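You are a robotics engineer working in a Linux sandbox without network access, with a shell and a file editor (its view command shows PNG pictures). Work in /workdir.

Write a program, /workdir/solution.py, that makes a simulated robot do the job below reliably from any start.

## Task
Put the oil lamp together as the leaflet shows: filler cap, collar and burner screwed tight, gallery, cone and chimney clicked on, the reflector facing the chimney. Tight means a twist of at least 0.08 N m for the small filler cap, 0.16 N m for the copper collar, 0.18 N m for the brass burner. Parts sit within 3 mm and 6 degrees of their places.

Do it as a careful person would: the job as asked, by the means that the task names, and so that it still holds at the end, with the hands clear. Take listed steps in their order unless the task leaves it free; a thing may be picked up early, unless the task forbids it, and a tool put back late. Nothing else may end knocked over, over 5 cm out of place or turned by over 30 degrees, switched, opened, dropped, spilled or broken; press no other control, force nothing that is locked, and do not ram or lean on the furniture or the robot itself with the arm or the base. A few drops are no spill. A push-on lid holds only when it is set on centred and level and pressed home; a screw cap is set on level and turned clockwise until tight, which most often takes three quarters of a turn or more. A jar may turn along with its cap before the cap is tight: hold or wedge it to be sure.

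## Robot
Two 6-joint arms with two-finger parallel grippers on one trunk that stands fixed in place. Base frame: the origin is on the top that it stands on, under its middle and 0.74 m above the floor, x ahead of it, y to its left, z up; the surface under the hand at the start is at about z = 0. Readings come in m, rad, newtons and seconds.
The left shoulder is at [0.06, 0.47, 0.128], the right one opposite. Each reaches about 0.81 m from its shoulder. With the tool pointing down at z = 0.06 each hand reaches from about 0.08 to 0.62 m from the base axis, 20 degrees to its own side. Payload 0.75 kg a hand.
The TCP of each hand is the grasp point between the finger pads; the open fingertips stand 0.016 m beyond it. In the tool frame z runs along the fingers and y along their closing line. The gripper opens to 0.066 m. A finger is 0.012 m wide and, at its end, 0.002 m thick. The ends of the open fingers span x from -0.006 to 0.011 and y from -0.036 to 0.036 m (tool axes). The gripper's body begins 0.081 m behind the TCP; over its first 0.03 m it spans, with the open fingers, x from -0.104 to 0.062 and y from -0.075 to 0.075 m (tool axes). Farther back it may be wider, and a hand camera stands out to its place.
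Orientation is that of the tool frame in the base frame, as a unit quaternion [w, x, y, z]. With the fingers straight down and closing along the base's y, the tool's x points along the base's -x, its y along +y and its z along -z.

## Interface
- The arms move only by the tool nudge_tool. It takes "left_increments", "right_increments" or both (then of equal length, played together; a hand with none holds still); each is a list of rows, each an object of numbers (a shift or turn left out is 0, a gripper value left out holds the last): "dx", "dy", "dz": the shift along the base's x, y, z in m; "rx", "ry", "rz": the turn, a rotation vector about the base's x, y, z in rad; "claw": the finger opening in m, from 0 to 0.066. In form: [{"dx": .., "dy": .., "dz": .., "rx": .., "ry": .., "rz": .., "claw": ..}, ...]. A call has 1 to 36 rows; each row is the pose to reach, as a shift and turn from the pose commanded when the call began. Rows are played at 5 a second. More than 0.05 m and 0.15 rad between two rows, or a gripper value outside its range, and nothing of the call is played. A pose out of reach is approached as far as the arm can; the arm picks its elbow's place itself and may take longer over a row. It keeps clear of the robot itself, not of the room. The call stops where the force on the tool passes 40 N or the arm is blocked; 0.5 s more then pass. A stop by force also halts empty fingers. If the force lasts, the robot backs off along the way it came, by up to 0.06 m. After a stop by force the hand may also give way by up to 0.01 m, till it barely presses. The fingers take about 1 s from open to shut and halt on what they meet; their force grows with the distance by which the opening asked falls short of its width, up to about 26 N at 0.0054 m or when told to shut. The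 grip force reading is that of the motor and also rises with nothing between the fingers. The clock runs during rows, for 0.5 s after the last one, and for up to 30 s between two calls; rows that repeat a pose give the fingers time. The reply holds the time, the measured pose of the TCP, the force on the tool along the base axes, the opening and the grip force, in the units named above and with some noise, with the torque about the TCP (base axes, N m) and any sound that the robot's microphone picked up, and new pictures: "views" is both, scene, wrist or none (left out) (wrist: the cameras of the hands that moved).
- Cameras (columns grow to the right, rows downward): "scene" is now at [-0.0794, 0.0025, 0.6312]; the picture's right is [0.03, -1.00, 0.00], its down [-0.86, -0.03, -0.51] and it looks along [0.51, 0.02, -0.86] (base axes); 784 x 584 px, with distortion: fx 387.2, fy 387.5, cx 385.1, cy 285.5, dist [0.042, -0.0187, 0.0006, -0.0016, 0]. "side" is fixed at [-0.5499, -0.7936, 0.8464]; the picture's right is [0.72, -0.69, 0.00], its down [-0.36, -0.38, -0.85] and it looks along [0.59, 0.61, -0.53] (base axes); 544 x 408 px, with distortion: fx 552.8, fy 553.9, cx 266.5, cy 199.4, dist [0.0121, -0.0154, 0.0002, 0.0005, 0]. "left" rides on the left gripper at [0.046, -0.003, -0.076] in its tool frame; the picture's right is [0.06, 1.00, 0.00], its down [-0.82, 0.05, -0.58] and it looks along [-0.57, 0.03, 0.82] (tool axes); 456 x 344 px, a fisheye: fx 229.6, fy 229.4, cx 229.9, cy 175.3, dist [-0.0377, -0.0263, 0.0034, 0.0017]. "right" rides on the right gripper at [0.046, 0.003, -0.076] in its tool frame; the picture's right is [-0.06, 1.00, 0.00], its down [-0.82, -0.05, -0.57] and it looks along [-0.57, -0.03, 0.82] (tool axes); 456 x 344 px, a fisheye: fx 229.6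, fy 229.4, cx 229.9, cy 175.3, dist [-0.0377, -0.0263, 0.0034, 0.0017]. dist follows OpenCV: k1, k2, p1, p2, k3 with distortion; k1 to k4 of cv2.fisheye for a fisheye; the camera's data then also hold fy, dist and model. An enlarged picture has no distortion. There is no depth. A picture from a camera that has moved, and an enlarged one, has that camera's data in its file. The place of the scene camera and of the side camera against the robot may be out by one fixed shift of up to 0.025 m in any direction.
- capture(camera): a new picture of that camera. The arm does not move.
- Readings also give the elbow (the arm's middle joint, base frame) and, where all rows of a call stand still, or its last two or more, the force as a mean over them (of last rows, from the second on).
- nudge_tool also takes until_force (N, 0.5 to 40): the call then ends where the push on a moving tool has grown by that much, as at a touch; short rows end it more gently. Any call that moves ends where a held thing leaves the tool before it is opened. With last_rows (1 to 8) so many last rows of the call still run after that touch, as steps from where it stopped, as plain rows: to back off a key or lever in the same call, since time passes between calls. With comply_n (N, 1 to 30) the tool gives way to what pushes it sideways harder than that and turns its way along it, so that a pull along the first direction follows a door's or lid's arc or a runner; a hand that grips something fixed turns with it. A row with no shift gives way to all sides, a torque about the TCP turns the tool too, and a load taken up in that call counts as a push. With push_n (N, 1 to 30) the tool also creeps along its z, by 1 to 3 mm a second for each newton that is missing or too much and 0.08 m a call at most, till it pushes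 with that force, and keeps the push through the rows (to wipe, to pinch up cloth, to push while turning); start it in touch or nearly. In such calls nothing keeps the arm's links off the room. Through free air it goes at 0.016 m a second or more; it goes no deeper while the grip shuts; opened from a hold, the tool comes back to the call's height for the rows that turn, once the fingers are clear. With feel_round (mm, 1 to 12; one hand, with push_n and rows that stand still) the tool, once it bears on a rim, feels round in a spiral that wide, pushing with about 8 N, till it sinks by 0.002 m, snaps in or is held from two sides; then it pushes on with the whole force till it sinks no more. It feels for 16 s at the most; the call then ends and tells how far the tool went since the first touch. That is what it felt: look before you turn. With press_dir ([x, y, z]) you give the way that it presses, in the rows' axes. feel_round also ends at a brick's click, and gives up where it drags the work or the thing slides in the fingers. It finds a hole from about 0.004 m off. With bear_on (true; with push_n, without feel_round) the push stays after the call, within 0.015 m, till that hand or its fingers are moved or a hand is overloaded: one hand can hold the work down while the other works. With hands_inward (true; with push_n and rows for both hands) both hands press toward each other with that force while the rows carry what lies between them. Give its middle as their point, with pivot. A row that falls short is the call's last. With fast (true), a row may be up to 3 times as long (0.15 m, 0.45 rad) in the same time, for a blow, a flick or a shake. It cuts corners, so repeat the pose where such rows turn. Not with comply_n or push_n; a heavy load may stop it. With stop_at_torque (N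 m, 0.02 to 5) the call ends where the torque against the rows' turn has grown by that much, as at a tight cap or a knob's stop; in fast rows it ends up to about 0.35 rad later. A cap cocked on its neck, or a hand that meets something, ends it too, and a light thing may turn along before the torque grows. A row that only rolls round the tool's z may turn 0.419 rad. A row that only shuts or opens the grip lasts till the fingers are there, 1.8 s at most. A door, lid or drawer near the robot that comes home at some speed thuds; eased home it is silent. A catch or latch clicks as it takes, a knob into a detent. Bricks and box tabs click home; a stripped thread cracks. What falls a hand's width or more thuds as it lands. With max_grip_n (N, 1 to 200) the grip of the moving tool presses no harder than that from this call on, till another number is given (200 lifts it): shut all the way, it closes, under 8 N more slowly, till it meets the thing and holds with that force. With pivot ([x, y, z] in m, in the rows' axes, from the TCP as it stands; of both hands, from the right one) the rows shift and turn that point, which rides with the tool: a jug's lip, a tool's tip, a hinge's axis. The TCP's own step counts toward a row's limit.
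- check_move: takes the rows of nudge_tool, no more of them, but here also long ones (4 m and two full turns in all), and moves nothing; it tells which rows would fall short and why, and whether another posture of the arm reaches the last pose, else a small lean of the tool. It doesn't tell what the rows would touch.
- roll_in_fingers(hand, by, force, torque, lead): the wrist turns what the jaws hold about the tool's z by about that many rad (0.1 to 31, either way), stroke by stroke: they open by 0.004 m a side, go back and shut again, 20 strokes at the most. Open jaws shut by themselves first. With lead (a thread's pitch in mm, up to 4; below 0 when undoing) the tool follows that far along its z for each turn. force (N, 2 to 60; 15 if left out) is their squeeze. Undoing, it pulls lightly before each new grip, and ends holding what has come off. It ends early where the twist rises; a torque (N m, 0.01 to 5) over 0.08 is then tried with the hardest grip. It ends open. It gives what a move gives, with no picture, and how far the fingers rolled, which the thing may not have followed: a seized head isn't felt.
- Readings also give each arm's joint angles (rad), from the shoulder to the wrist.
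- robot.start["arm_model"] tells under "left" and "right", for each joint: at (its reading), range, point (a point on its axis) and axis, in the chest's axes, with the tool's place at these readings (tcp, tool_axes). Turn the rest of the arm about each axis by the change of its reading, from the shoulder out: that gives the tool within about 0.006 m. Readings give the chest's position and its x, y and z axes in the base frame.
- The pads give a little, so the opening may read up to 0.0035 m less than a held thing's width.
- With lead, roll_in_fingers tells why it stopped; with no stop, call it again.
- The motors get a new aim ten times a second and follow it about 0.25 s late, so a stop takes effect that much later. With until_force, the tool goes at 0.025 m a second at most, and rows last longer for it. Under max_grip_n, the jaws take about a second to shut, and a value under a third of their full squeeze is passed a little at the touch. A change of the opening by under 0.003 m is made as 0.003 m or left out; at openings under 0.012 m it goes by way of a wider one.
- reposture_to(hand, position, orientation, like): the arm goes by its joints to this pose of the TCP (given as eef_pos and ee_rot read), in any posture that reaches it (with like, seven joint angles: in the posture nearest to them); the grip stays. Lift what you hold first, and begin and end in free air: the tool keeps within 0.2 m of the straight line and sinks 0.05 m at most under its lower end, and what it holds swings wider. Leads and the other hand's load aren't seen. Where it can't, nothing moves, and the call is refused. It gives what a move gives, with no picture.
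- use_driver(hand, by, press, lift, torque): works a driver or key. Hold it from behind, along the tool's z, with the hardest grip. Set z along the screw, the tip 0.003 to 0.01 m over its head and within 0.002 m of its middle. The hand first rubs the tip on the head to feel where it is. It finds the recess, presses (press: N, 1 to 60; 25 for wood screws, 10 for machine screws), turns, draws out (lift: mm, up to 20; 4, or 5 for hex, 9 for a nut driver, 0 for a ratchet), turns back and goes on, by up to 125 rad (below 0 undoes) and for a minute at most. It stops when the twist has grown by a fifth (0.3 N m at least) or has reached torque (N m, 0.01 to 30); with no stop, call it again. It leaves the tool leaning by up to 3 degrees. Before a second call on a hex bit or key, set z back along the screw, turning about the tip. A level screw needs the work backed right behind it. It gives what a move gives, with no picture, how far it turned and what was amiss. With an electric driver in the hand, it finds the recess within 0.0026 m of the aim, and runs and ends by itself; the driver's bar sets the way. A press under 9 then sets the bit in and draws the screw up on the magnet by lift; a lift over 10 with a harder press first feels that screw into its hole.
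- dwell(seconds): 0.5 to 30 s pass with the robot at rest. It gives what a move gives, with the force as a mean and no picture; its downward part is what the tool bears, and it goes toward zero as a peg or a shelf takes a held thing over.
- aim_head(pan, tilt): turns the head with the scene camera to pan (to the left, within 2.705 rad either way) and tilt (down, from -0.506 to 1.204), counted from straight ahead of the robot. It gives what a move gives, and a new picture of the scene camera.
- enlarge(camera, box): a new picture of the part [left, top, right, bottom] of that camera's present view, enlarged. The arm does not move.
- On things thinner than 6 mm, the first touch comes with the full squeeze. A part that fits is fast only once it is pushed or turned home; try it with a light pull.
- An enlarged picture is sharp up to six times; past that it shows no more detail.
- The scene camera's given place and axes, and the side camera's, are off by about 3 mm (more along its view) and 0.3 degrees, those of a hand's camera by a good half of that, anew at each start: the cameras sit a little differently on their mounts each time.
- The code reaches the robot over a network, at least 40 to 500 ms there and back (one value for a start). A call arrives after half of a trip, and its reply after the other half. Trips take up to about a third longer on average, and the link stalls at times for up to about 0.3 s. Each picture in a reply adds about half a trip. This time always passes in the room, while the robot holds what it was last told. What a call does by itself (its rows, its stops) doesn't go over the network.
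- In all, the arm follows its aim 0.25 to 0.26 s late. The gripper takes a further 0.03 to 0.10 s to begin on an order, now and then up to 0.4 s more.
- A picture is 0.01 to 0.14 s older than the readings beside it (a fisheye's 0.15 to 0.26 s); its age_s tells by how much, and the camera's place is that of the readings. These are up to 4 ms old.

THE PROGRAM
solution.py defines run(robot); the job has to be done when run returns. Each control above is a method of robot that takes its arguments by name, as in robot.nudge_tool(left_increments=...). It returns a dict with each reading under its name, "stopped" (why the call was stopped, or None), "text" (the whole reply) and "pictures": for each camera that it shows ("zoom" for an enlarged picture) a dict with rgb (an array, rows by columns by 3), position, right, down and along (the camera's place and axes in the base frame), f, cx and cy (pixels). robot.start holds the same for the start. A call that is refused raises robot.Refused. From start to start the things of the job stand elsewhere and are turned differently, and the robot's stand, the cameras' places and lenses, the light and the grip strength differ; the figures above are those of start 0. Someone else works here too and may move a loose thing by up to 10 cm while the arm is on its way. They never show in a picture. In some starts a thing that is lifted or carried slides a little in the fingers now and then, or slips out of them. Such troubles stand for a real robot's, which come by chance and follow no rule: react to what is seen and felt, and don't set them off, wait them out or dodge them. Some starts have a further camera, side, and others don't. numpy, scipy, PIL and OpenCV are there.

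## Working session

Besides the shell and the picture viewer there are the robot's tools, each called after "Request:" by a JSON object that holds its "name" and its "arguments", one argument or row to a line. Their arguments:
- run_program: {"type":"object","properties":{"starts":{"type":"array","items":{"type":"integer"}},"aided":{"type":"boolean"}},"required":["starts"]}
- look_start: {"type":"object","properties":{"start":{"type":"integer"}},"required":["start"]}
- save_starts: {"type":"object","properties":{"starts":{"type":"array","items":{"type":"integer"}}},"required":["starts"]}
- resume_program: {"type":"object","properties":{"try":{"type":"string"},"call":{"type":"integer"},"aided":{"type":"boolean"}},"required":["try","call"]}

Start 0 reads:
time_s: 0.0
left_eef_pos: [0.2849, 0.0448, 0.2608]
left_ee_rot: [-0.004, 0.002, 1.0, 0.008]
left_force: [-0.3, 1.9, -1.6]
left_moment: [-0.09, -0.01, -0.01]
left_opening: 0.066
left_grip_force: 0.0
left_joint angles: [1.084, 0.529, 0.0, 0.689, 0.0, 1.941, 1.079]
left_elbow: [0.155, 0.291, 0.357]
right_eef_pos: [0.3137, -0.1616, 0.262]
right_ee_rot: [-0.004, -0.003, 1.0, -0.005]
right_force: [0.3, 0.3, -0.2]
right_moment: [0.01, 0.0, -0.01]
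right_opening: 0.066
right_grip_force: 0.0
right_joint angles: [0.881, 0.157, 0.0, 1.257, 0.002, 1.742, 0.876]
right_elbow: [0.1268, -0.388, 0.4148]
chest position: [-0.0, -0.0002, 0.128]
chest axes: [[1.0, 0.0, 0.0], [0.0, 1.0, 0.0], [0.0, 0.0, 1.0]]
head pan, tilt: [0.031, 1.031]
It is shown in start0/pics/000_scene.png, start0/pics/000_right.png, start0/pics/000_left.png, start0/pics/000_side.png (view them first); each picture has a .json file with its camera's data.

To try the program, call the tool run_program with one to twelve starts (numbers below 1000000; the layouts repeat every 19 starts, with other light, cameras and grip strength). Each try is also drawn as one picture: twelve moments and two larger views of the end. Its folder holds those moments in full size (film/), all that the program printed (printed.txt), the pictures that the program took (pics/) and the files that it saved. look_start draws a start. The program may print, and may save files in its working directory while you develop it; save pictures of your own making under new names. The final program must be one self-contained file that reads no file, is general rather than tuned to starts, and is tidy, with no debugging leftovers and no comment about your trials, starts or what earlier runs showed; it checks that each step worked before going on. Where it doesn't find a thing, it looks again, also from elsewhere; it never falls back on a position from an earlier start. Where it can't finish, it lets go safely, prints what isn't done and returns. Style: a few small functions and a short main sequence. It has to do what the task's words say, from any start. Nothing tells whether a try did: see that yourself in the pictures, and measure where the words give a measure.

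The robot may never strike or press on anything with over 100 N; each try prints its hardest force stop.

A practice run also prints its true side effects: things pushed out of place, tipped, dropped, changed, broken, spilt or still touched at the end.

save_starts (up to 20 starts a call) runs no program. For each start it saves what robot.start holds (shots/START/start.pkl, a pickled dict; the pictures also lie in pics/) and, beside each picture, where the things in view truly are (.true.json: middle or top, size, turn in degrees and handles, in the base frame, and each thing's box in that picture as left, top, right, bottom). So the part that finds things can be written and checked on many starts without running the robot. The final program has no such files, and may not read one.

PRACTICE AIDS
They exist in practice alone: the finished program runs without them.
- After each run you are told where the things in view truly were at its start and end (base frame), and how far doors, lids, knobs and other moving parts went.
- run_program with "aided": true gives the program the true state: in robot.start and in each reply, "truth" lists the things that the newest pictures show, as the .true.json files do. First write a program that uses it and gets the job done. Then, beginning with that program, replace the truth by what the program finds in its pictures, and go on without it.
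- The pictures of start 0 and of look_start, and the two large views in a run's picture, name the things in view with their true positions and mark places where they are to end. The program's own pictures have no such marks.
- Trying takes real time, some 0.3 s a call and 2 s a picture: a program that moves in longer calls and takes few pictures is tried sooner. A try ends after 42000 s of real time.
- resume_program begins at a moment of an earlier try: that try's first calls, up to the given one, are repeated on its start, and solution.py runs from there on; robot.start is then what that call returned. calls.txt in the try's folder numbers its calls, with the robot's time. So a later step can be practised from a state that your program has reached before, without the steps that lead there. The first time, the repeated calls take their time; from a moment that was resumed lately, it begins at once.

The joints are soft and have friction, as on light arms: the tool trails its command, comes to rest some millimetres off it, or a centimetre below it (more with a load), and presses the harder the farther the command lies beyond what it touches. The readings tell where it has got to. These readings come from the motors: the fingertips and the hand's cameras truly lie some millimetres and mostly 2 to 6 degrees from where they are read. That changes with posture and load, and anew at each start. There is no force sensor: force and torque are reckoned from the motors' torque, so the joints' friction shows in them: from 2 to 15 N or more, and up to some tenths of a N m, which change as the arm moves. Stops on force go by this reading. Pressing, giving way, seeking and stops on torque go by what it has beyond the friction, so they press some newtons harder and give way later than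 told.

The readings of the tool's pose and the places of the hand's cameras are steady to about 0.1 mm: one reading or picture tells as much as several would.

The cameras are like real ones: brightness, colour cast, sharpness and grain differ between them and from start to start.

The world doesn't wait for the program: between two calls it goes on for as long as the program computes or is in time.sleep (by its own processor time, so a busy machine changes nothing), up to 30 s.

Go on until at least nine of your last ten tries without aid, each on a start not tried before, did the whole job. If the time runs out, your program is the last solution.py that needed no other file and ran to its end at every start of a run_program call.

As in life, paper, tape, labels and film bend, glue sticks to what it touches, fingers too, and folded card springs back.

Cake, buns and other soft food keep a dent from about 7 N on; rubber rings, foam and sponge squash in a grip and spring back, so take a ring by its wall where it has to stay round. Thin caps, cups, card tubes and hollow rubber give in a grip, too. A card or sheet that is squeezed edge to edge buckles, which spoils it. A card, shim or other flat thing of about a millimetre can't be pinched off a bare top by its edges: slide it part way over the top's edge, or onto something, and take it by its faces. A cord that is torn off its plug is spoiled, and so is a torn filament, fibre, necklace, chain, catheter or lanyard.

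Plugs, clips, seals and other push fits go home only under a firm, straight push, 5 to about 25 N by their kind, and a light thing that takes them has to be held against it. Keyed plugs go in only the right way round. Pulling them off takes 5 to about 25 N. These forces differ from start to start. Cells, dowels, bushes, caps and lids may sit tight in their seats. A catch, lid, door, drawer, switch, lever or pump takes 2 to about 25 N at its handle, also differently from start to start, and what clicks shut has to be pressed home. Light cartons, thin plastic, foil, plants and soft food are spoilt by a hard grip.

```bash
cd /workdir; ls -laR . | head -50; nproc; free -g; python3 -c "import cv2, scipy, numpy, PIL; print(cv2.__version__, scipy.__version__, numpy.__version__)"; pip list 2>/dev/null | head -100
```

```text
.:
total 16
drwxr-xr-x  4 agent agent 4096 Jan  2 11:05 .
drwxr-xr-x 22 root  root  4096 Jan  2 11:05 ..
drwxr-xr-x  2 agent agent 4096 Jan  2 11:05 pics
drwxr-xr-x  3 agent agent 4096 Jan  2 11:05 start0

./pics:
total 8
drwxr-xr-x 2 agent agent 4096 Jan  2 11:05 .
drwxr-xr-x 4 agent agent 4096 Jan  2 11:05 ..

./start0:
total 12
drwxr-xr-x 3 agent agent 4096 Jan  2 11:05 .
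drwxr-xr-x 4 agent agent 4096 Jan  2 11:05 ..
drwxr-xr-x 2 agent agent 4096 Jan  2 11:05 pics

./start0/pics:
total 1460
drwxr-xr-x 2 agent agent   4096 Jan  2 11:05 .
drwxr-xr-x 3 agent agent   4096 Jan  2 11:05 ..
-rw-r--r-- 1 agent agent    275 Jan  1  1970 000_left.json
-rw-r--r-- 1 agent agent 208513 Jan  1  1970 000_left.png
-rw-r--r-- 1 agent agent    277 Jan  1  1970 000_right.json
-rw-r--r-- 1 agent agent 256040 Jan  1  1970 000_right.png
-rw-r--r-- 1 agent agent    276 Jan  1  1970 000_scene.json
-rw-r--r-- 1 agent agent 670815 Jan  1  1970 000_scene.png
-rw-r--r-- 1 agent agent    276 Jan  1  1970 000_side.json
-rw-r--r-- 1 agent agent 330643 Jan  1  1970 000_side.png
2
               total        used        free      shared  buff/cache   available
Mem:               3           0           3           0           0           3
Swap:              0           0           0
4.12.0 1.16.1 2.3.5
```

View /workdir/start0/pics/000_scene.png

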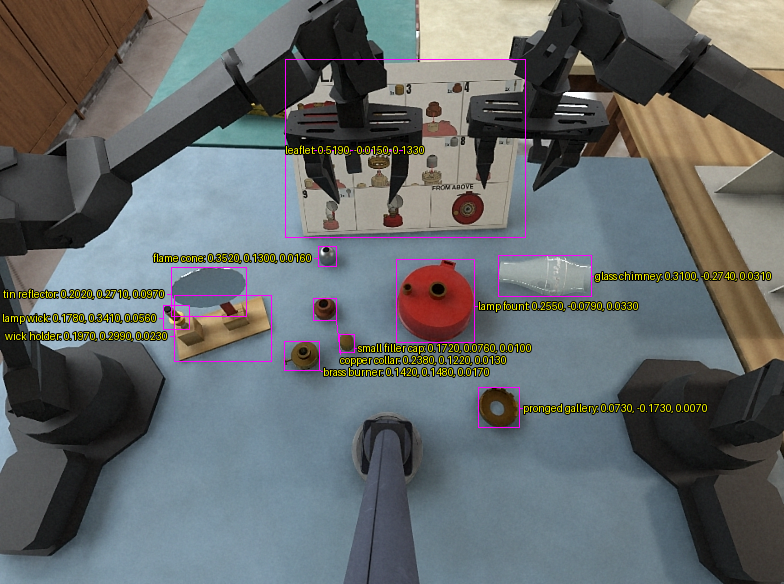

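View /workdir/start0/pics/000_right.png

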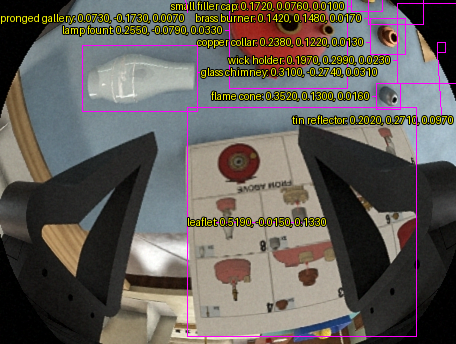

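View /workdir/start0/pics/000_left.png

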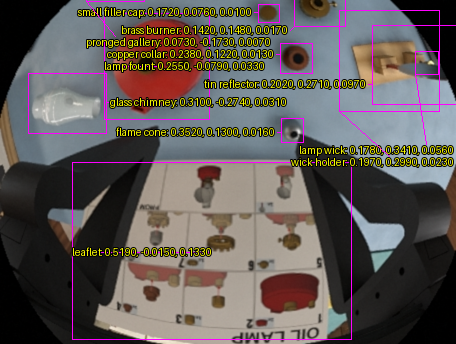

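View /workdir/start0/pics/000_side.png

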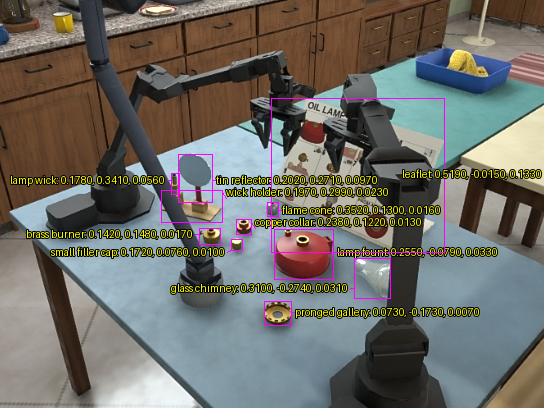

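Request:
{"name": "save_starts", "arguments": {
  "starts": [0,1,2,3,4,5,6,7,8,9,10,11,12,13,14,15,16,17,18]
}}

```text
shots/0: start.pkl, pics/000_scene.true.json, pics/000_right.true.json, pics/000_left.true.json, pics/000_side.true.json
shots/1: start.pkl, pics/000_scene.true.json, pics/000_right.true.json, pics/000_left.true.json, pics/000_side.true.json
shots/2: start.pkl, pics/000_scene.true.json, pics/000_right.true.json, pics/000_left.true.json, pics/000_side.true.json
shots/3: start.pkl, pics/000_scene.true.json, pics/000_right.true.json, pics/000_left.true.json, pics/000_side.true.json
shots/4: start.pkl, pics/000_scene.true.json, pics/000_right.true.json, pics/000_left.true.json, pics/000_side.true.json
shots/5: start.pkl, pics/000_scene.true.json, pics/000_right.true.json, pics/000_left.true.json, pics/000_side.true.json
shots/6: start.pkl, pics/000_scene.true.json, pics/000_right.true.json, pics/000_left.true.json, pics/000_side.true.json
shots/7: start.pkl, pics/000_scene.true.json, pics/000_right.true.json, pics/000_left.true.json, pics/000_side.true.json
shots/8: start.pkl, pics/000_scene.true.json, pics/000_right.true.json, pics/000_left.true.json, pics/000_side.true.json
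shots/9: start.pkl, pics/000_scene.true.json, pics/000_right.true.json, pics/000_left.true.json, pics/000_side.true.json
shots/10: start.pkl, pics/000_scene.true.json, pics/000_right.true.json, pics/000_left.true.json, pics/000_side.true.json
shots/11: start.pkl, pics/000_scene.true.json, pics/000_right.true.json, pics/000_left.true.json, pics/000_side.true.json
shots/12: start.pkl, pics/000_scene.true.json, pics/000_right.true.json, pics/000_left.true.json, pics/000_side.true.json
shots/13: start.pkl, pics/000_scene.true.json, pics/000_right.true.json, pics/000_left.true.json, pics/000_side.true.json
shots/14: start.pkl, pics/000_scene.true.json, pics/000_right.true.json, pics/000_left.true.json, pics/000_side.true.json
shots/15: start.pkl, pics/000_scene.true.json, pics/000_right.true.json, pics/000_left.true.json, pics/000_side.true.json
shots/16: start.pkl, pics/000_scene.true.json, pics/000_right.true.json, pics/000_left.true.json, pics/000_side.true.json
shots/17: start.pkl, pics/000_scene.true.json, pics/000_right.true.json, pics/000_left.true.json, pics/000_side.true.json
shots/18: start.pkl, pics/000_scene.true.json, pics/000_right.true.json, pics/000_left.true.json, pics/000_side.true.json
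```

```bash
cd /workdir; cat start0/pics/*.json; ls -R . | head -60
```

```text
{"position": [0.2386, 0.0416, 0.3377], "right": [-0.0566, 0.9983, 0.0162], "down": [0.8213, 0.0374, 0.5692], "along": [0.5676, 0.0455, -0.8221], "f": 229.6, "cx": 229.9, "cy": 175.3, "fy": 229.4, "dist": [-0.0377, -0.0263, 0.0034, 0.0017], "model": "fisheye", "age_s": 0.209}{"position": [0.2675, -0.1574, 0.3404], "right": [0.0541, 0.9985, -0.011], "down": [0.8229, -0.0384, 0.5669], "along": [0.5657, -0.0396, -0.8237], "f": 229.6, "cx": 229.9, "cy": 175.3, "fy": 229.4, "dist": [-0.0377, -0.0263, 0.0034, 0.0017], "model": "fisheye", "age_s": 0.237}{"position": [-0.0794, 0.0025, 0.6312], "right": [0.0317, -0.9995, 0.0], "down": [-0.8572, -0.0272, -0.5143], "along": [0.514, 0.0163, -0.8576], "f": 387.2, "cx": 385.1, "cy": 285.5, "fy": 387.5, "dist": [0.042, -0.0187, 0.0006, -0.0016, 0], "model": "radial", "age_s": 0.046}{"position": [-0.5499, -0.7936, 0.8464], "right": [0.7217, -0.6922, 0.0], "down": [-0.3644, -0.38, -0.8502], "along": [0.5885, 0.6136, -0.5265], "f": 552.8, "cx": 266.5, "cy": 199.4, "fy": 553.9, "dist": [0.0121, -0.0154, 0.0002, 0.0005, 0], "model": "radial", "age_s": 0.076}.:
pics
shots
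start0

./pics:

./shots:
0
1
10
11
12
13
14
15
16
17
18
2
3
4
5
6
7
8
9

./shots/0:
pics
start.pkl

./shots/0/pics:
000_left.json
000_left.png
000_left.true.json
000_right.json
000_right.png
000_right.true.json
000_scene.json
000_scene.png
000_scene.true.json
000_side.json
000_side.png
000_side.true.json

./shots/1:
pics
start.pkl

./shots/1/pics:
000_left.json
000_left.png
000_left.true.json
000_right.json
000_right.png
000_right.true.json
000_scene.json
000_scene.png
000_scene.true.json
```

```bash
cd /workdir; cat shots/0/pics/000_scene.true.json; echo; python3 -c "
import pickle,pprint
s=pickle.load(open('shots/0/start.pkl','rb'))
for k,v in s.items():
    if k=='pictures':
        for c,p in v.items():
            print(c,{a:(b if a!='rgb' else b.shape) for a,b in p.items()})
    else:
        print(k,':'); pprint.pprint(v,width=200)
"
```

```text
{"time_s": 0.0, "things": [{"name": "lamp fount", "centre": [0.255, -0.079, 0.033], "size": [0.138, 0.147, 0.066], "yaw": -109.0, "tilt": 0, "foot_top_z": [0.0, 0.066], "box": [396, 259, 474, 342]}, {"name": "lamp wick", "centre": [0.178, 0.341, 0.056], "size": [0.022, 0.022, 0.101], "yaw": -66.0, "tilt": 0, "foot_top_z": [0.005, 0.106], "box": [163, 305, 189, 329]}, {"name": "tin reflector", "centre": [0.202, 0.271, 0.097], "size": [0.1, 0.013, 0.185], "yaw": -66.0, "tilt": 2, "foot_top_z": [0.005, 0.19], "box": [171, 267, 246, 316]}, {"name": "small filler cap", "centre": [0.172, 0.076, 0.01], "size": [0.025, 0.025, 0.02], "yaw": -16.0, "tilt": 0, "foot_top_z": [0.0, 0.021], "box": [339, 334, 354, 352]}, {"name": "copper collar", "centre": [0.238, 0.122, 0.013], "size": [0.04, 0.04, 0.026], "yaw": -175.0, "tilt": 0, "foot_top_z": [0.0, 0.026], "box": [313, 298, 336, 320]}, {"name": "brass burner", "centre": [0.142, 0.148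, 0.017], "size": [0.056, 0.044, 0.033], "yaw": 111.0, "tilt": 0, "foot_top_z": [0.0, 0.033], "box": [284, 341, 319, 370]}, {"name": "pronged gallery", "centre": [0.073, -0.173, 0.007], "size": [0.06, 0.06, 0.013], "yaw": -81.0, "tilt": 0, "foot_top_z": [0.0, 0.013], "box": [478, 387, 519, 427]}, {"name": "flame cone", "centre": [0.352, 0.13, 0.016], "size": [0.032, 0.032, 0.031], "yaw": 43.0, "tilt": 0, "foot_top_z": [0.0, 0.031], "box": [318, 246, 336, 266]}, {"name": "glass chimney", "centre": [0.31, -0.274, 0.031], "size": [0.075, 0.075, 0.15], "yaw": 11.0, "tilt": 100, "foot_top_z": [-0.03, 0.092], "box": [498, 255, 591, 296]}, {"name": "leaflet", "centre": [0.519, -0.015, 0.133], "size": [0.42, 0.193, 0.265], "yaw": -85.0, "tilt": 0, "foot_top_z": [0.0, 0.265], "box": [285, 59, 525, 237]}, {"name": "wick holder", "centre": [0.197, 0.299, 0.023], "size": [0.155, 0.072, 0.045], "yaw": -66.0, "tilt": 0, "foot_top_z": [0.0, 0.045], "box": [174, 295, 271, 361]}]}
stopped :
None
text :
('time_s: 0.0\n'
 'left_eef_pos: [0.2849, 0.0448, 0.2608]\n'
 'left_ee_rot: [-0.004, 0.002, 1.0, 0.008]\n'
 'left_force: [-0.3, 1.9, -1.6]\n'
 'left_moment: [-0.09, -0.01, -0.01]\n'
 'left_opening: 0.066\n'
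 'left_grip_force: 0.0\n'
 'left_joint angles: [1.084, 0.529, 0.0, 0.689, 0.0, 1.941, 1.079]\n'
 'left_elbow: [0.155, 0.291, 0.357]\n'
 'right_eef_pos: [0.3137, -0.1616, 0.262]\n'
 'right_ee_rot: [-0.004, -0.003, 1.0, -0.005]\n'
 'right_force: [0.3, 0.3, -0.2]\n'
 'right_moment: [0.01, 0.0, -0.01]\n'
 'right_opening: 0.066\n'
 'right_grip_force: 0.0\n'
 'right_joint angles: [0.881, 0.157, 0.0, 1.257, 0.002, 1.742, 0.876]\n'
 'right_elbow: [0.1268, -0.388, 0.4148]\n'
 'chest position: [-0.0, -0.0002, 0.128]\n'
 'chest axes: [[1.0, 0.0, 0.0], [0.0, 1.0, 0.0], [0.0, 0.0, 1.0]]\n'
 'head pan, tilt: [0.031, 1.031]')
time_s :
0.0
left_eef_pos :
[0.2849, 0.0448, 0.2608]
left_ee_rot :
[-0.004, 0.002, 1.0, 0.008]
left_force :
[-0.3, 1.9, -1.6]
left_moment :
[-0.09, -0.01, -0.01]
left_opening :
0.066
left_grip_force :
0.0
left_joint angles :
[1.084, 0.529, 0.0, 0.689, 0.0, 1.941, 1.079]
left_elbow :
[0.155, 0.291, 0.357]
right_eef_pos :
[0.3137, -0.1616, 0.262]
right_ee_rot :
[-0.004, -0.003, 1.0, -0.005]
right_force :
[0.3, 0.3, -0.2]
right_moment :
[0.01, 0.0, -0.01]
right_opening :
0.066
right_grip_force :
0.0
right_joint angles :
[0.881, 0.157, 0.0, 1.257, 0.002, 1.742, 0.876]
right_elbow :
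[0.1268, -0.388, 0.4148]
chest position :
[-0.0, -0.0002, 0.128]
chest axes :
[[1.0, 0.0, 0.0], [0.0, 1.0, 0.0], [0.0, 0.0, 1.0]]
head pan, tilt :
[0.031, 1.031]
scene {'position': array([-0.0794,  0.0025,  0.6312]), 'right': array([ 0.0317, -0.9995,  0.    ]), 'down': array([-0.8572, -0.0272, -0.5143]), 'along': array([ 0.514 ,  0.0163, -0.8576]), 'f': 387.2, 'cx': 385.1, 'cy': 285.5, 'fy': 387.5, 'dist': array([ 0.042 , -0.0187,  0.0006, -0.0016,  0.    ]), 'model': 'radial', 'age_s': 0.046, 'rgb': (584, 784, 3)}
right {'position': array([ 0.2675, -0.1574,  0.3404]), 'right': array([ 0.0541,  0.9985, -0.011 ]), 'down': array([ 0.8229, -0.0384,  0.5669]), 'along': array([ 0.5657, -0.0396, -0.8237]), 'f': 229.6, 'cx': 229.9, 'cy': 175.3, 'fy': 229.4, 'dist': array([-0.0377, -0.0263,  0.0034,  0.0017]), 'model': 'fisheye', 'age_s': 0.237, 'rgb': (344, 456, 3)}
left {'position': array([0.2386, 0.0416, 0.3377]), 'right': array([-0.0566,  0.9983,  0.0162]), 'down': array([0.8213, 0.0374, 0.5692]), 'along': array([ 0.5676,  0.0455, -0.8221]), 'f': 229.6, 'cx': 229.9, 'cy': 175.3, 'fy': 229.4, 'dist': array([-0.0377, -0.0263,  0.0034,  0.0017]), 'model': 'fisheye', 'age_s': 0.209, 'rgb': (344, 456, 3)}
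side {'position': array([-0.5499, -0.7936,  0.8464]), 'right': array([ 0.7217, -0.6922,  0.    ]), 'down': array([-0.3644, -0.38  , -0.8502]), 'along': array([ 0.5885,  0.6136, -0.5265]), 'f': 552.8, 'cx': 266.5, 'cy': 199.4, 'fy': 553.9, 'dist': array([ 0.0121, -0.0154,  0.0002,  0.0005,  0.    ]), 'model': 'radial', 'age_s': 0.076, 'rgb': (408, 544, 3)}
arm_model :
{'left': {'at': [1.08455, 0.52971, 0.0, 0.68871, -0.00087, 1.94133, 1.07931],
          'axis': [[0.0, 0.0, -1.0], [0.8841, 0.4674, 0.0], [0.0, 0.0, 0.0], [0.8841, 0.4674, 0.0], [-0.4387, 0.8297, -0.3452], [0.8839, 0.4676, 0.0008], [0.0077, -0.0163, 0.9998]],
          'point': [[0.06, 0.47, -0.048], [0.06, 0.47, 0.0], [0.06, 0.47, 0.0], [0.1549, 0.2906, 0.2288], [0.2426, 0.1246, 0.2979], [0.2865, 0.0417, 0.3324], [0.2856, 0.0434, 0.2277]],
          'range': [[-3.05433, 3.05433], [-1.81514, 1.22173], [0.0, 0.0], [0.03491, 3.10669], [-3.05433, 3.05433], [-1.8326, 2.19911], [-3.05433, 3.05433]],
          'slides': [False, False, False, False, False, False, False],
          'tcp': [0.285, 0.0449, 0.1327],
          'tool_axes': [[-1.0, 0.0041, 0.007], [0.0042, 0.9999, 0.0163], [-0.0069, 0.0163, -0.9998]]},
 'right': {'at': [0.88191, 0.1576, 0.0, 1.25699, 0.0014, 1.74131, 0.87668],
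           'axis': [[0.0, 0.0, 1.0], [-0.7719, 0.6357, 0.0], [0.0, 0.0, 0.0], [-0.7719, 0.6357, 0.0], [0.628, 0.7625, 0.1556], [-0.7721, 0.6355, 0.0014], [-0.0102, -0.0102, -0.9999]],
           'point': [[0.06, -0.47, -0.048], [0.06, -0.47, 0.0], [0.06, -0.47, 0.0], [0.1273, -0.3883, 0.287], [0.2529, -0.2358, 0.3181], [0.3157, -0.1595, 0.3337], [0.3146, -0.1606, 0.2289]],
           'range': [[-3.05433, 3.05433], [-1.81514, 1.22173], [0.0, 0.0], [0.03491, 3.10669], [-3.05433, 3.05433], [-1.8326, 2.19911], [-3.05433, 3.05433]],
           'slides': [False, False, False, False, False, False, False],
           'tcp': [0.3137, -0.1615, 0.1339],
           'tool_axes': [[-0.9999, -0.0045, 0.0095], [-0.0046, 0.9999, -0.0101], [-0.0094, -0.0102, -0.9999]]}}
```

```bash
cd /workdir; mkdir -p v; python3 -c "
from PIL import Image
for j,grp in enumerate([range(0,6),range(6,12),range(12,19)]):
    grp=list(grp)
    W=Image.new('RGB',(784*2,584*((len(grp)+1)//2)))
    for i,s in enumerate(grp):
        W.paste(Image.open(f'shots/{s}/pics/000_scene.png'),((i%2)*784,(i//2)*584))
    W.save(f'v/m{j}.png')
"
```

```text
(no output)
```

View /workdir/v/m0.png

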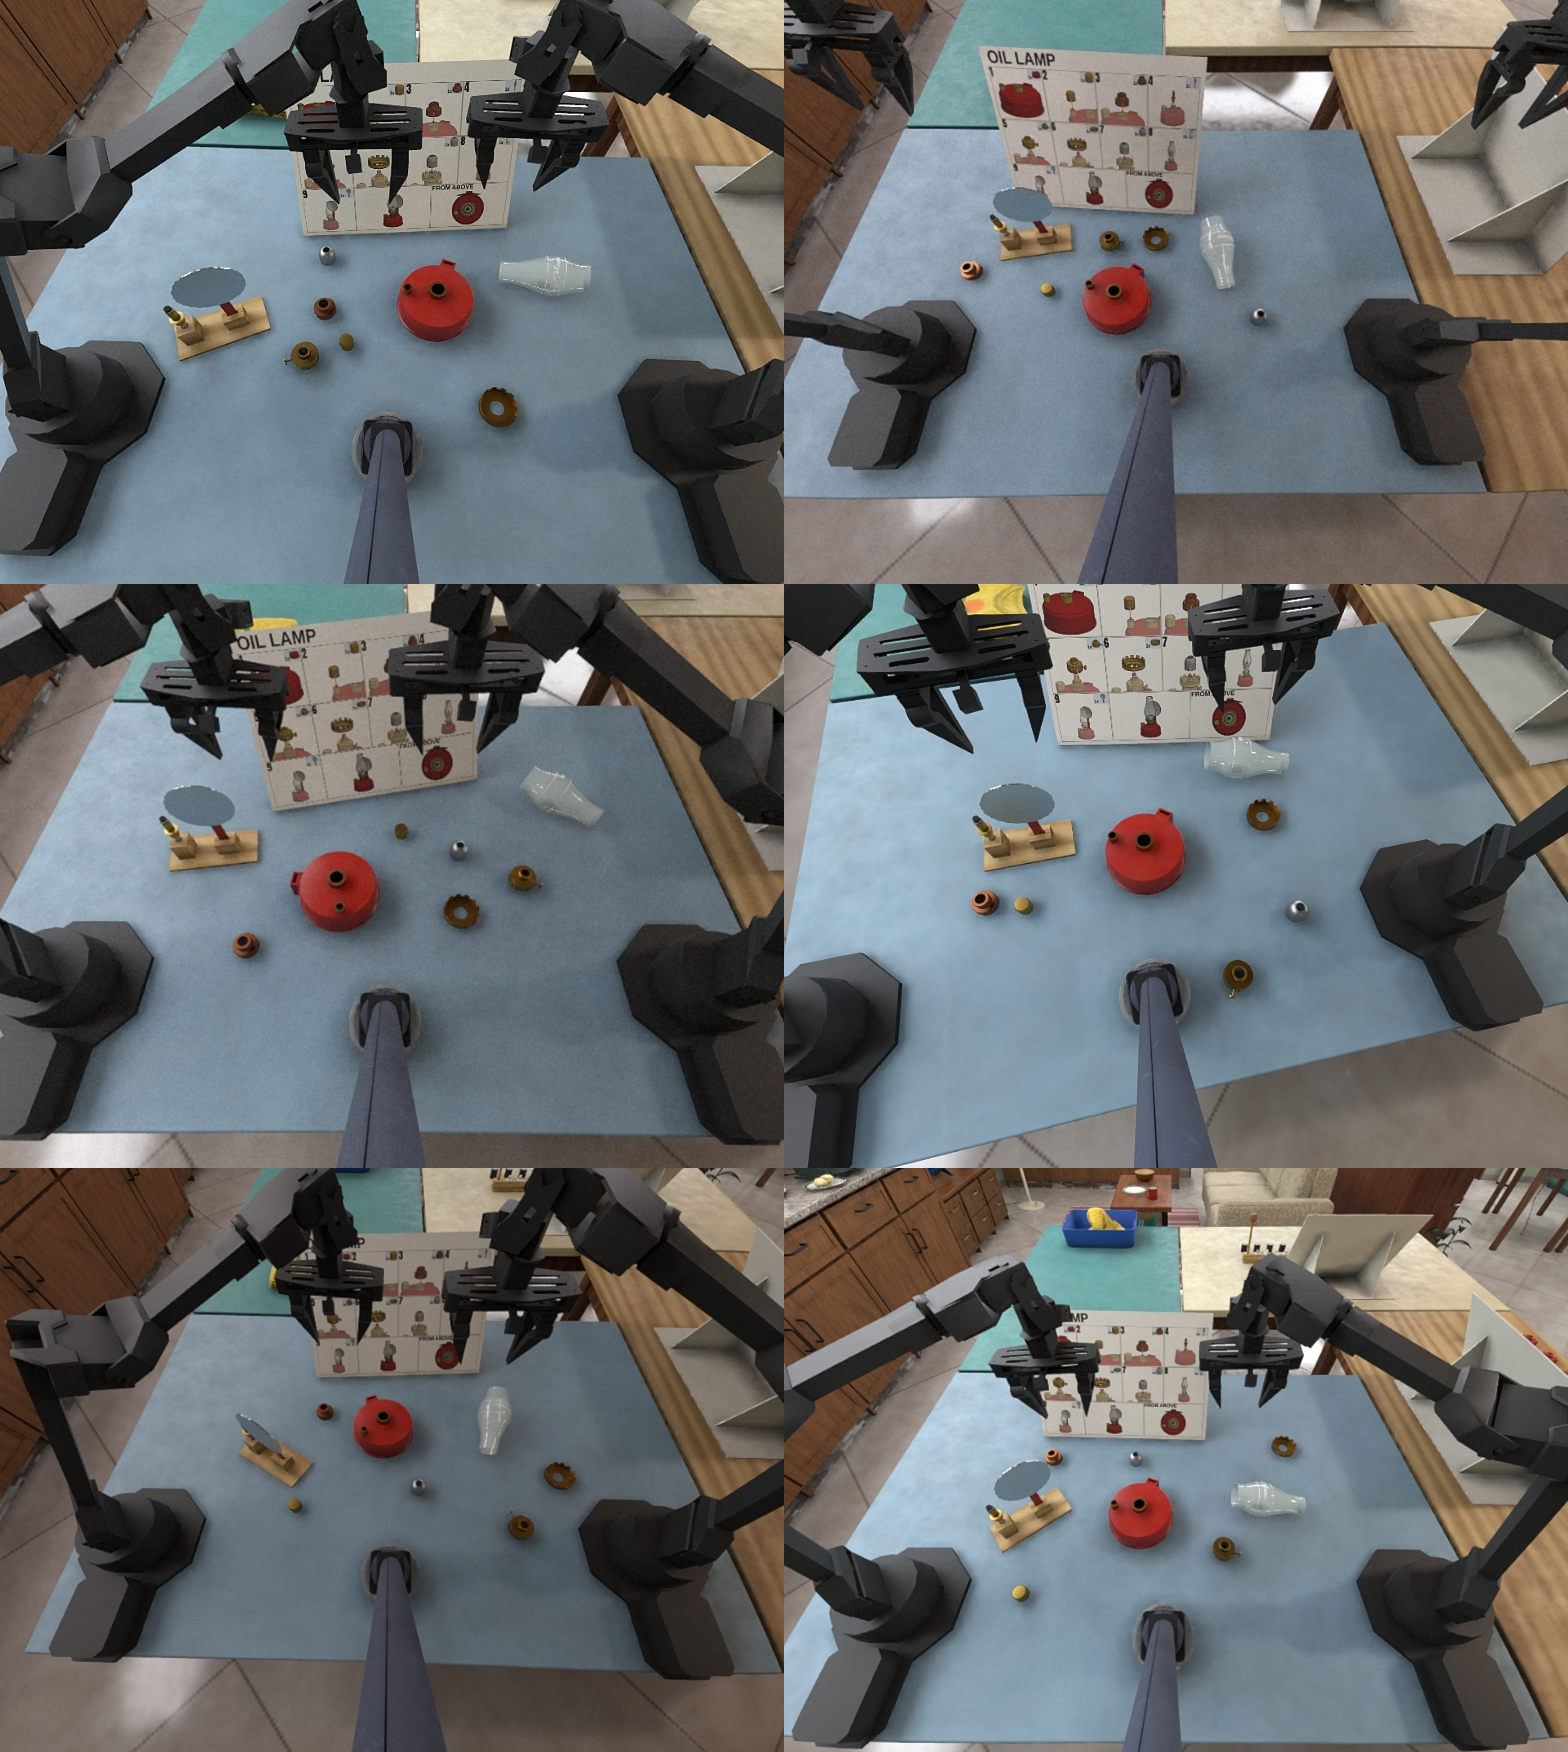

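```bash
cd /workdir; python3 -c "
import json
for s in range(19):
    print('--',s)
    d={}
    for c in ['scene','left','right','side']:
        try:
            for t in json.load(open(f'shots/{s}/pics/000_{c}.true.json'))['things']: d[t['name']]=t
        except FileNotFoundError: print('no',c)
    for n,t in d.items():
        print('  ',n,t['centre'],t['size'],t['yaw'],t['tilt'], {k:v for k,v in t.items() if k not in ('name','centre','size','yaw','tilt','box','foot_top_z')})
" | head -130
```

```text
-- 0
   lamp fount [0.255, -0.079, 0.033] [0.138, 0.147, 0.066] -109.0 0 {}
   lamp wick [0.178, 0.341, 0.056] [0.022, 0.022, 0.101] -66.0 0 {}
   tin reflector [0.202, 0.271, 0.097] [0.1, 0.013, 0.185] -66.0 2 {}
   small filler cap [0.172, 0.076, 0.01] [0.025, 0.025, 0.02] -16.0 0 {}
   copper collar [0.238, 0.122, 0.013] [0.04, 0.04, 0.026] -175.0 0 {}
   brass burner [0.142, 0.148, 0.017] [0.056, 0.044, 0.033] 111.0 0 {}
   pronged gallery [0.073, -0.173, 0.007] [0.06, 0.06, 0.013] -81.0 0 {}
   flame cone [0.352, 0.13, 0.016] [0.032, 0.032, 0.031] 43.0 0 {}
   glass chimney [0.31, -0.274, 0.031] [0.075, 0.075, 0.15] 11.0 100 {}
   leaflet [0.519, -0.015, 0.133] [0.42, 0.193, 0.265] -85.0 0 {}
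   wick holder [0.197, 0.299, 0.023] [0.155, 0.072, 0.045] -66.0 0 {}
-- 1
   lamp fount [0.161, 0.088, 0.033] [0.138, 0.147, 0.066] -124.0 0 {}
   lamp wick [0.299, 0.33, 0.056] [0.022, 0.022, 0.101] -80.0 0 {}
   tin reflector [0.305, 0.256, 0.097] [0.1, 0.013, 0.185] -80.0 2 {}
   small filler cap [0.184, 0.238, 0.01] [0.025, 0.025, 0.02] 98.0 0 {}
   copper collar [0.231, 0.407, 0.013] [0.04, 0.04, 0.026] 95.0 0 {}
   brass burner [0.301, 0.112, 0.017] [0.056, 0.044, 0.033] -95.0 0 {}
   pronged gallery [0.312, 0.014, 0.007] [0.06, 0.06, 0.013] -3.0 0 {}
   flame cone [0.121, -0.197, 0.016] [0.032, 0.032, 0.031] -158.0 0 {}
   glass chimney [0.259, -0.123, 0.034] [0.075, 0.075, 0.15] -170.0 100 {}
   wick holder [0.307, 0.285, 0.023] [0.155, 0.072, 0.045] -80.0 0 {}
   leaflet [0.43, -0.731, 0.133] [0.42, 0.193, 0.265] 0.0 0 {}
-- 2
   lamp fount [0.216, 0.084, 0.033] [0.138, 0.147, 0.066] -7.0 0 {}
   lamp wick [0.301, 0.363, 0.056] [0.022, 0.022, 0.101] -82.0 0 {}
   tin reflector [0.304, 0.289, 0.097] [0.1, 0.013, 0.185] -82.0 2 {}
   small filler cap [0.347, -0.028, 0.01] [0.025, 0.025, 0.02] -5.0 0 {}
   copper collar [0.122, 0.225, 0.013] [0.04, 0.04, 0.026] 107.0 0 {}
   brass burner [0.242, -0.245, 0.017] [0.056, 0.044, 0.033] -119.0 0 {}
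   pronged gallery [0.183, -0.128, 0.007] [0.06, 0.06, 0.013] 7.0 0 {}
   flame cone [0.303, -0.134, 0.016] [0.032, 0.032, 0.031] 168.0 0 {}
   glass chimney [0.413, -0.336, 0.031] [0.075, 0.075, 0.15] -56.0 100 {}
   wick holder [0.307, 0.317, 0.023] [0.155, 0.072, 0.045] -82.0 0 {}
   leaflet [0.535, 0.038, 0.133] [0.42, 0.193, 0.265] -78.0 0 {}
-- 3
   lamp fount [0.236, -0.032, 0.033] [0.138, 0.147, 0.066] -129.0 0 {}
   lamp wick [0.3, 0.214, 0.056] [0.022, 0.022, 0.101] -90.0 0 {}
   tin reflector [0.293, 0.14, 0.097] [0.1, 0.013, 0.185] -90.0 2 {}
   small filler cap [0.185, 0.182, 0.01] [0.025, 0.025, 0.02] 163.0 0 {}
   copper collar [0.204, 0.243, 0.013] [0.04, 0.04, 0.026] -18.0 0 {}
   brass burner [-0.001, -0.124, 0.017] [0.056, 0.044, 0.033] 149.0 0 {}
   pronged gallery [0.27, -0.252, 0.007] [0.06, 0.06, 0.013] -78.0 0 {}
   flame cone [0.083, -0.249, 0.016] [0.032, 0.032, 0.031] 136.0 0 {}
   glass chimney [0.38, -0.249, 0.031] [0.075, 0.075, 0.15] -34.0 100 {}
   wick holder [0.3, 0.168, 0.023] [0.155, 0.072, 0.045] -90.0 0 {}
   leaflet [0.568, -0.128, 0.133] [0.42, 0.193, 0.265] -100.0 0 {}
-- 4
   lamp fount [0.321, 0.023, 0.033] [0.138, 0.147, 0.066] -66.0 0 {}
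   lamp wick [0.267, 0.298, 0.056] [0.022, 0.022, 0.101] -121.0 0 {}
   tin reflector [0.222, 0.238, 0.097] [0.1, 0.013, 0.185] -121.0 2 {}
   small filler cap [0.13, 0.195, 0.01] [0.025, 0.025, 0.02] 35.0 0 {}
   copper collar [0.369, 0.164, 0.013] [0.04, 0.04, 0.026] 131.0 0 {}
   brass burner [0.101, -0.249, 0.017] [0.056, 0.044, 0.033] 29.0 0 {}
   pronged gallery [0.212, -0.356, 0.007] [0.06, 0.06, 0.013] -21.0 0 {}
   flame cone [0.176, -0.055, 0.016] [0.032, 0.032, 0.031] 71.0 0 {}
   glass chimney [0.334, -0.226, 0.034] [0.075, 0.075, 0.15] 167.0 100 {}
   wick holder [0.242, 0.258, 0.023] [0.155, 0.072, 0.045] -121.0 0 {}
   leaflet [0.589, -0.006, 0.133] [0.42, 0.193, 0.265] -86.0 0 {}
-- 5
   lamp fount [0.234, 0.051, 0.033] [0.138, 0.147, 0.066] -109.0 0 {}
   lamp wick [0.201, 0.326, 0.056] [0.022, 0.022, 0.101] -52.0 0 {}
   tin reflector [0.241, 0.264, 0.097] [0.1, 0.013, 0.185] -52.0 2 {}
   small filler cap [0.074, 0.264, 0.01] [0.025, 0.025, 0.02] 105.0 0 {}
   copper collar [0.388, 0.277, 0.013] [0.04, 0.04, 0.026] 73.0 0 {}
   brass burner [0.156, -0.124, 0.017] [0.056, 0.044, 0.033] -111.0 0 {}
   pronged gallery [0.427, -0.298, 0.007] [0.06, 0.06, 0.013] 64.0 0 {}
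   flame cone [0.382, 0.074, 0.016] [0.032, 0.032, 0.031] 132.0 0 {}
   glass chimney [0.259, -0.222, 0.031] [0.075, 0.075, 0.15] -162.0 100 {}
   wick holder [0.23, 0.29, 0.023] [0.155, 0.072, 0.045] -52.0 0 {}
   leaflet [0.551, 0.107, 0.133] [0.42, 0.193, 0.265] -91.0 0 {}
-- 6
   lamp fount [0.233, 0.065, 0.033] [0.138, 0.147, 0.066] 15.0 0 {}
   lamp wick [0.346, 0.35, 0.056] [0.022, 0.022, 0.101] -96.0 0 {}
   tin reflector [0.332, 0.277, 0.097] [0.1, 0.013, 0.185] -96.0 2 {}
   small filler cap [0.084, 0.061, 0.01] [0.025, 0.025, 0.02] -68.0 0 {}
   copper collar [0.08, 0.236, 0.013] [0.04, 0.04, 0.026] 4.0 0 {}
   brass burner [0.12, -0.168, 0.017] [0.056, 0.044, 0.033] -132.0 0 {}
   pronged gallery [0.223, -0.139, 0.007] [0.06, 0.06, 0.013] -116.0 0 {}
   flame cone [0.312, -0.082, 0.016] [0.032, 0.032, 0.031] 87.0 0 {}
   glass chimney [0.33, -0.318, 0.034] [0.075, 0.075, 0.15] -85.0 100 {}
   leaflet [0.514, -0.014, 0.133] [0.42, 0.193, 0.265] -82.0 0 {}
   wick holder [0.341, 0.304, 0.023] [0.155, 0.072, 0.045] -96.0 0 {}
-- 7
   lamp fount [0.36, 0.0, 0.033] [0.138, 0.147, 0.066] 23.0 0 {}
   lamp wick [0.301, 0.274, 0.056] [0.022, 0.022, 0.101] -95.0 0 {}
   tin reflector [0.288, 0.201, 0.097] [0.1, 0.013, 0.185] -95.0 2 {}
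   small filler cap [0.221, 0.355, 0.01] [0.025, 0.025, 0.02] 170.0 0 {}
   copper collar [0.462, 0.319, 0.013] [0.04, 0.04, 0.026] -49.0 0 {}
   brass burner [0.249, -0.163, 0.017] [0.056, 0.044, 0.033] -102.0 0 {}
   pronged gallery [0.18, -0.026, 0.007] [0.06, 0.06, 0.013] 70.0 0 {}
   flame cone [0.467, -0.14, 0.016] [0.032, 0.032, 0.031] 102.0 0 {}
   glass chimney [0.252, -0.273, 0.034] [0.075, 0.075, 0.15] -162.0 100 {}
   wick holder [0.297, 0.228, 0.023] [0.155, 0.072, 0.045] -95.0 0 {}
   leaflet [0.628, 0.079, 0.133] [0.42, 0.193, 0.265] -86.0 0 {}
-- 8
   lamp fount [0.295, -0.066, 0.033] [0.138, 0.147, 0.066] -74.0 0 {}
   lamp wick [0.289, 0.192, 0.056] [0.022, 0.022, 0.101] -84.0 0 {}
   tin reflector [0.29, 0.118, 0.097] [0.1, 0.013, 0.185] -84.0 2 {}
   small filler cap [0.183, 0.336, 0.01] [0.025, 0.025, 0.02] 61.0 0 {}
   copper collar [0.3, 0.283, 0.013] [0.04, 0.04, 0.026] 80.0 0 {}
   brass burner [0.047, -0.118, 0.017] [0.056, 0.044, 0.033] 143.0 0 {}
   pronged gallery [0.177, -0.369, 0.007] [0.06, 0.06, 0.013] 45.0 0 {}
   flame cone [0.122, -0.157, 0.016] [0.032, 0.032, 0.031] 11.0 0 {}
   glass chimney [0.352, -0.343, 0.034] [0.075, 0.075, 0.15] -78.0 100 {}
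   wick holder [0.294, 0.146, 0.023] [0.155, 0.072, 0.045] -84.0 0 {}
   leaflet [0.566, -0.103, 0.133] [0.42, 0.193, 0.265] -98.0 0 {}
-- 9
   lamp fount [0.334, 0.103, 0.033] [0.138, 0.147, 0.066] -48.0 0 {}
   lamp wick [0.39, 0.365, 0.056] [0.022, 0.022, 0.101] -73.0 0 {}
   tin reflector [0.405, 0.292, 0.097] [0.1, 0.013, 0.185] -73.0 2 {}
   small filler cap [0.112, 0.175, 0.01] [0.025, 0.025, 0.02] -65.0 0 {}
   copper collar [0.079, 0.264, 0.013] [0.04, 0.04, 0.026] -71.0 0 {}
   brass burner [0.391, -0.109, 0.017] [0.056, 0.044, 0.033] 27.0 0 {}
   pronged gallery [0.22, -0.065, 0.007] [0.06, 0.06, 0.013] 153.0 0 {}
   flame cone [0.246, -0.17, 0.016] [0.032, 0.032, 0.031] -2.0 0 {}
   glass chimney [0.358, -0.26, 0.034] [0.075, 0.075, 0.15] 124.0 100 {}
   wick holder [0.403, 0.32, 0.023] [0.155, 0.072, 0.045] -73.0 0 {}
   leaflet [0.602, -0.006, 0.133] [0.42, 0.193, 0.265] -96.0 0 {}
-- 10
   lamp fount [0.247, 0.004, 0.033] [0.138, 0.147, 0.066] -60.0 0 {}
   lamp wick [0.298, 0.302, 0.056] [0.022, 0.022, 0.101] -100.0 0 {}
   tin reflector [0.278, 0.23, 0.097] [0.1, 0.013, 0.185] -100.0 2 {}
   small filler cap [0.054, 0.309, 0.01] [0.025, 0.025, 0.02] 0.0 0 {}
   copper collar [0.111, 0.171, 0.013] [0.04, 0.04, 0.026] 125.0 0 {}
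   brass burner [0.079, -0.182, 0.017] [0.056, 0.044, 0.033] -37.0 0 {}
   pronged gallery [0.181, -0.176, 0.007] [0.06, 0.06, 0.013] 125.0 0 {}
   flame cone [0.151, -0.294, 0.016] [0.032, 0.032, 0.031] 128.0 0 {}
   glass chimney [0.354, -0.219, 0.031] [0.075, 0.075, 0.15] -108.0 100 {}
```

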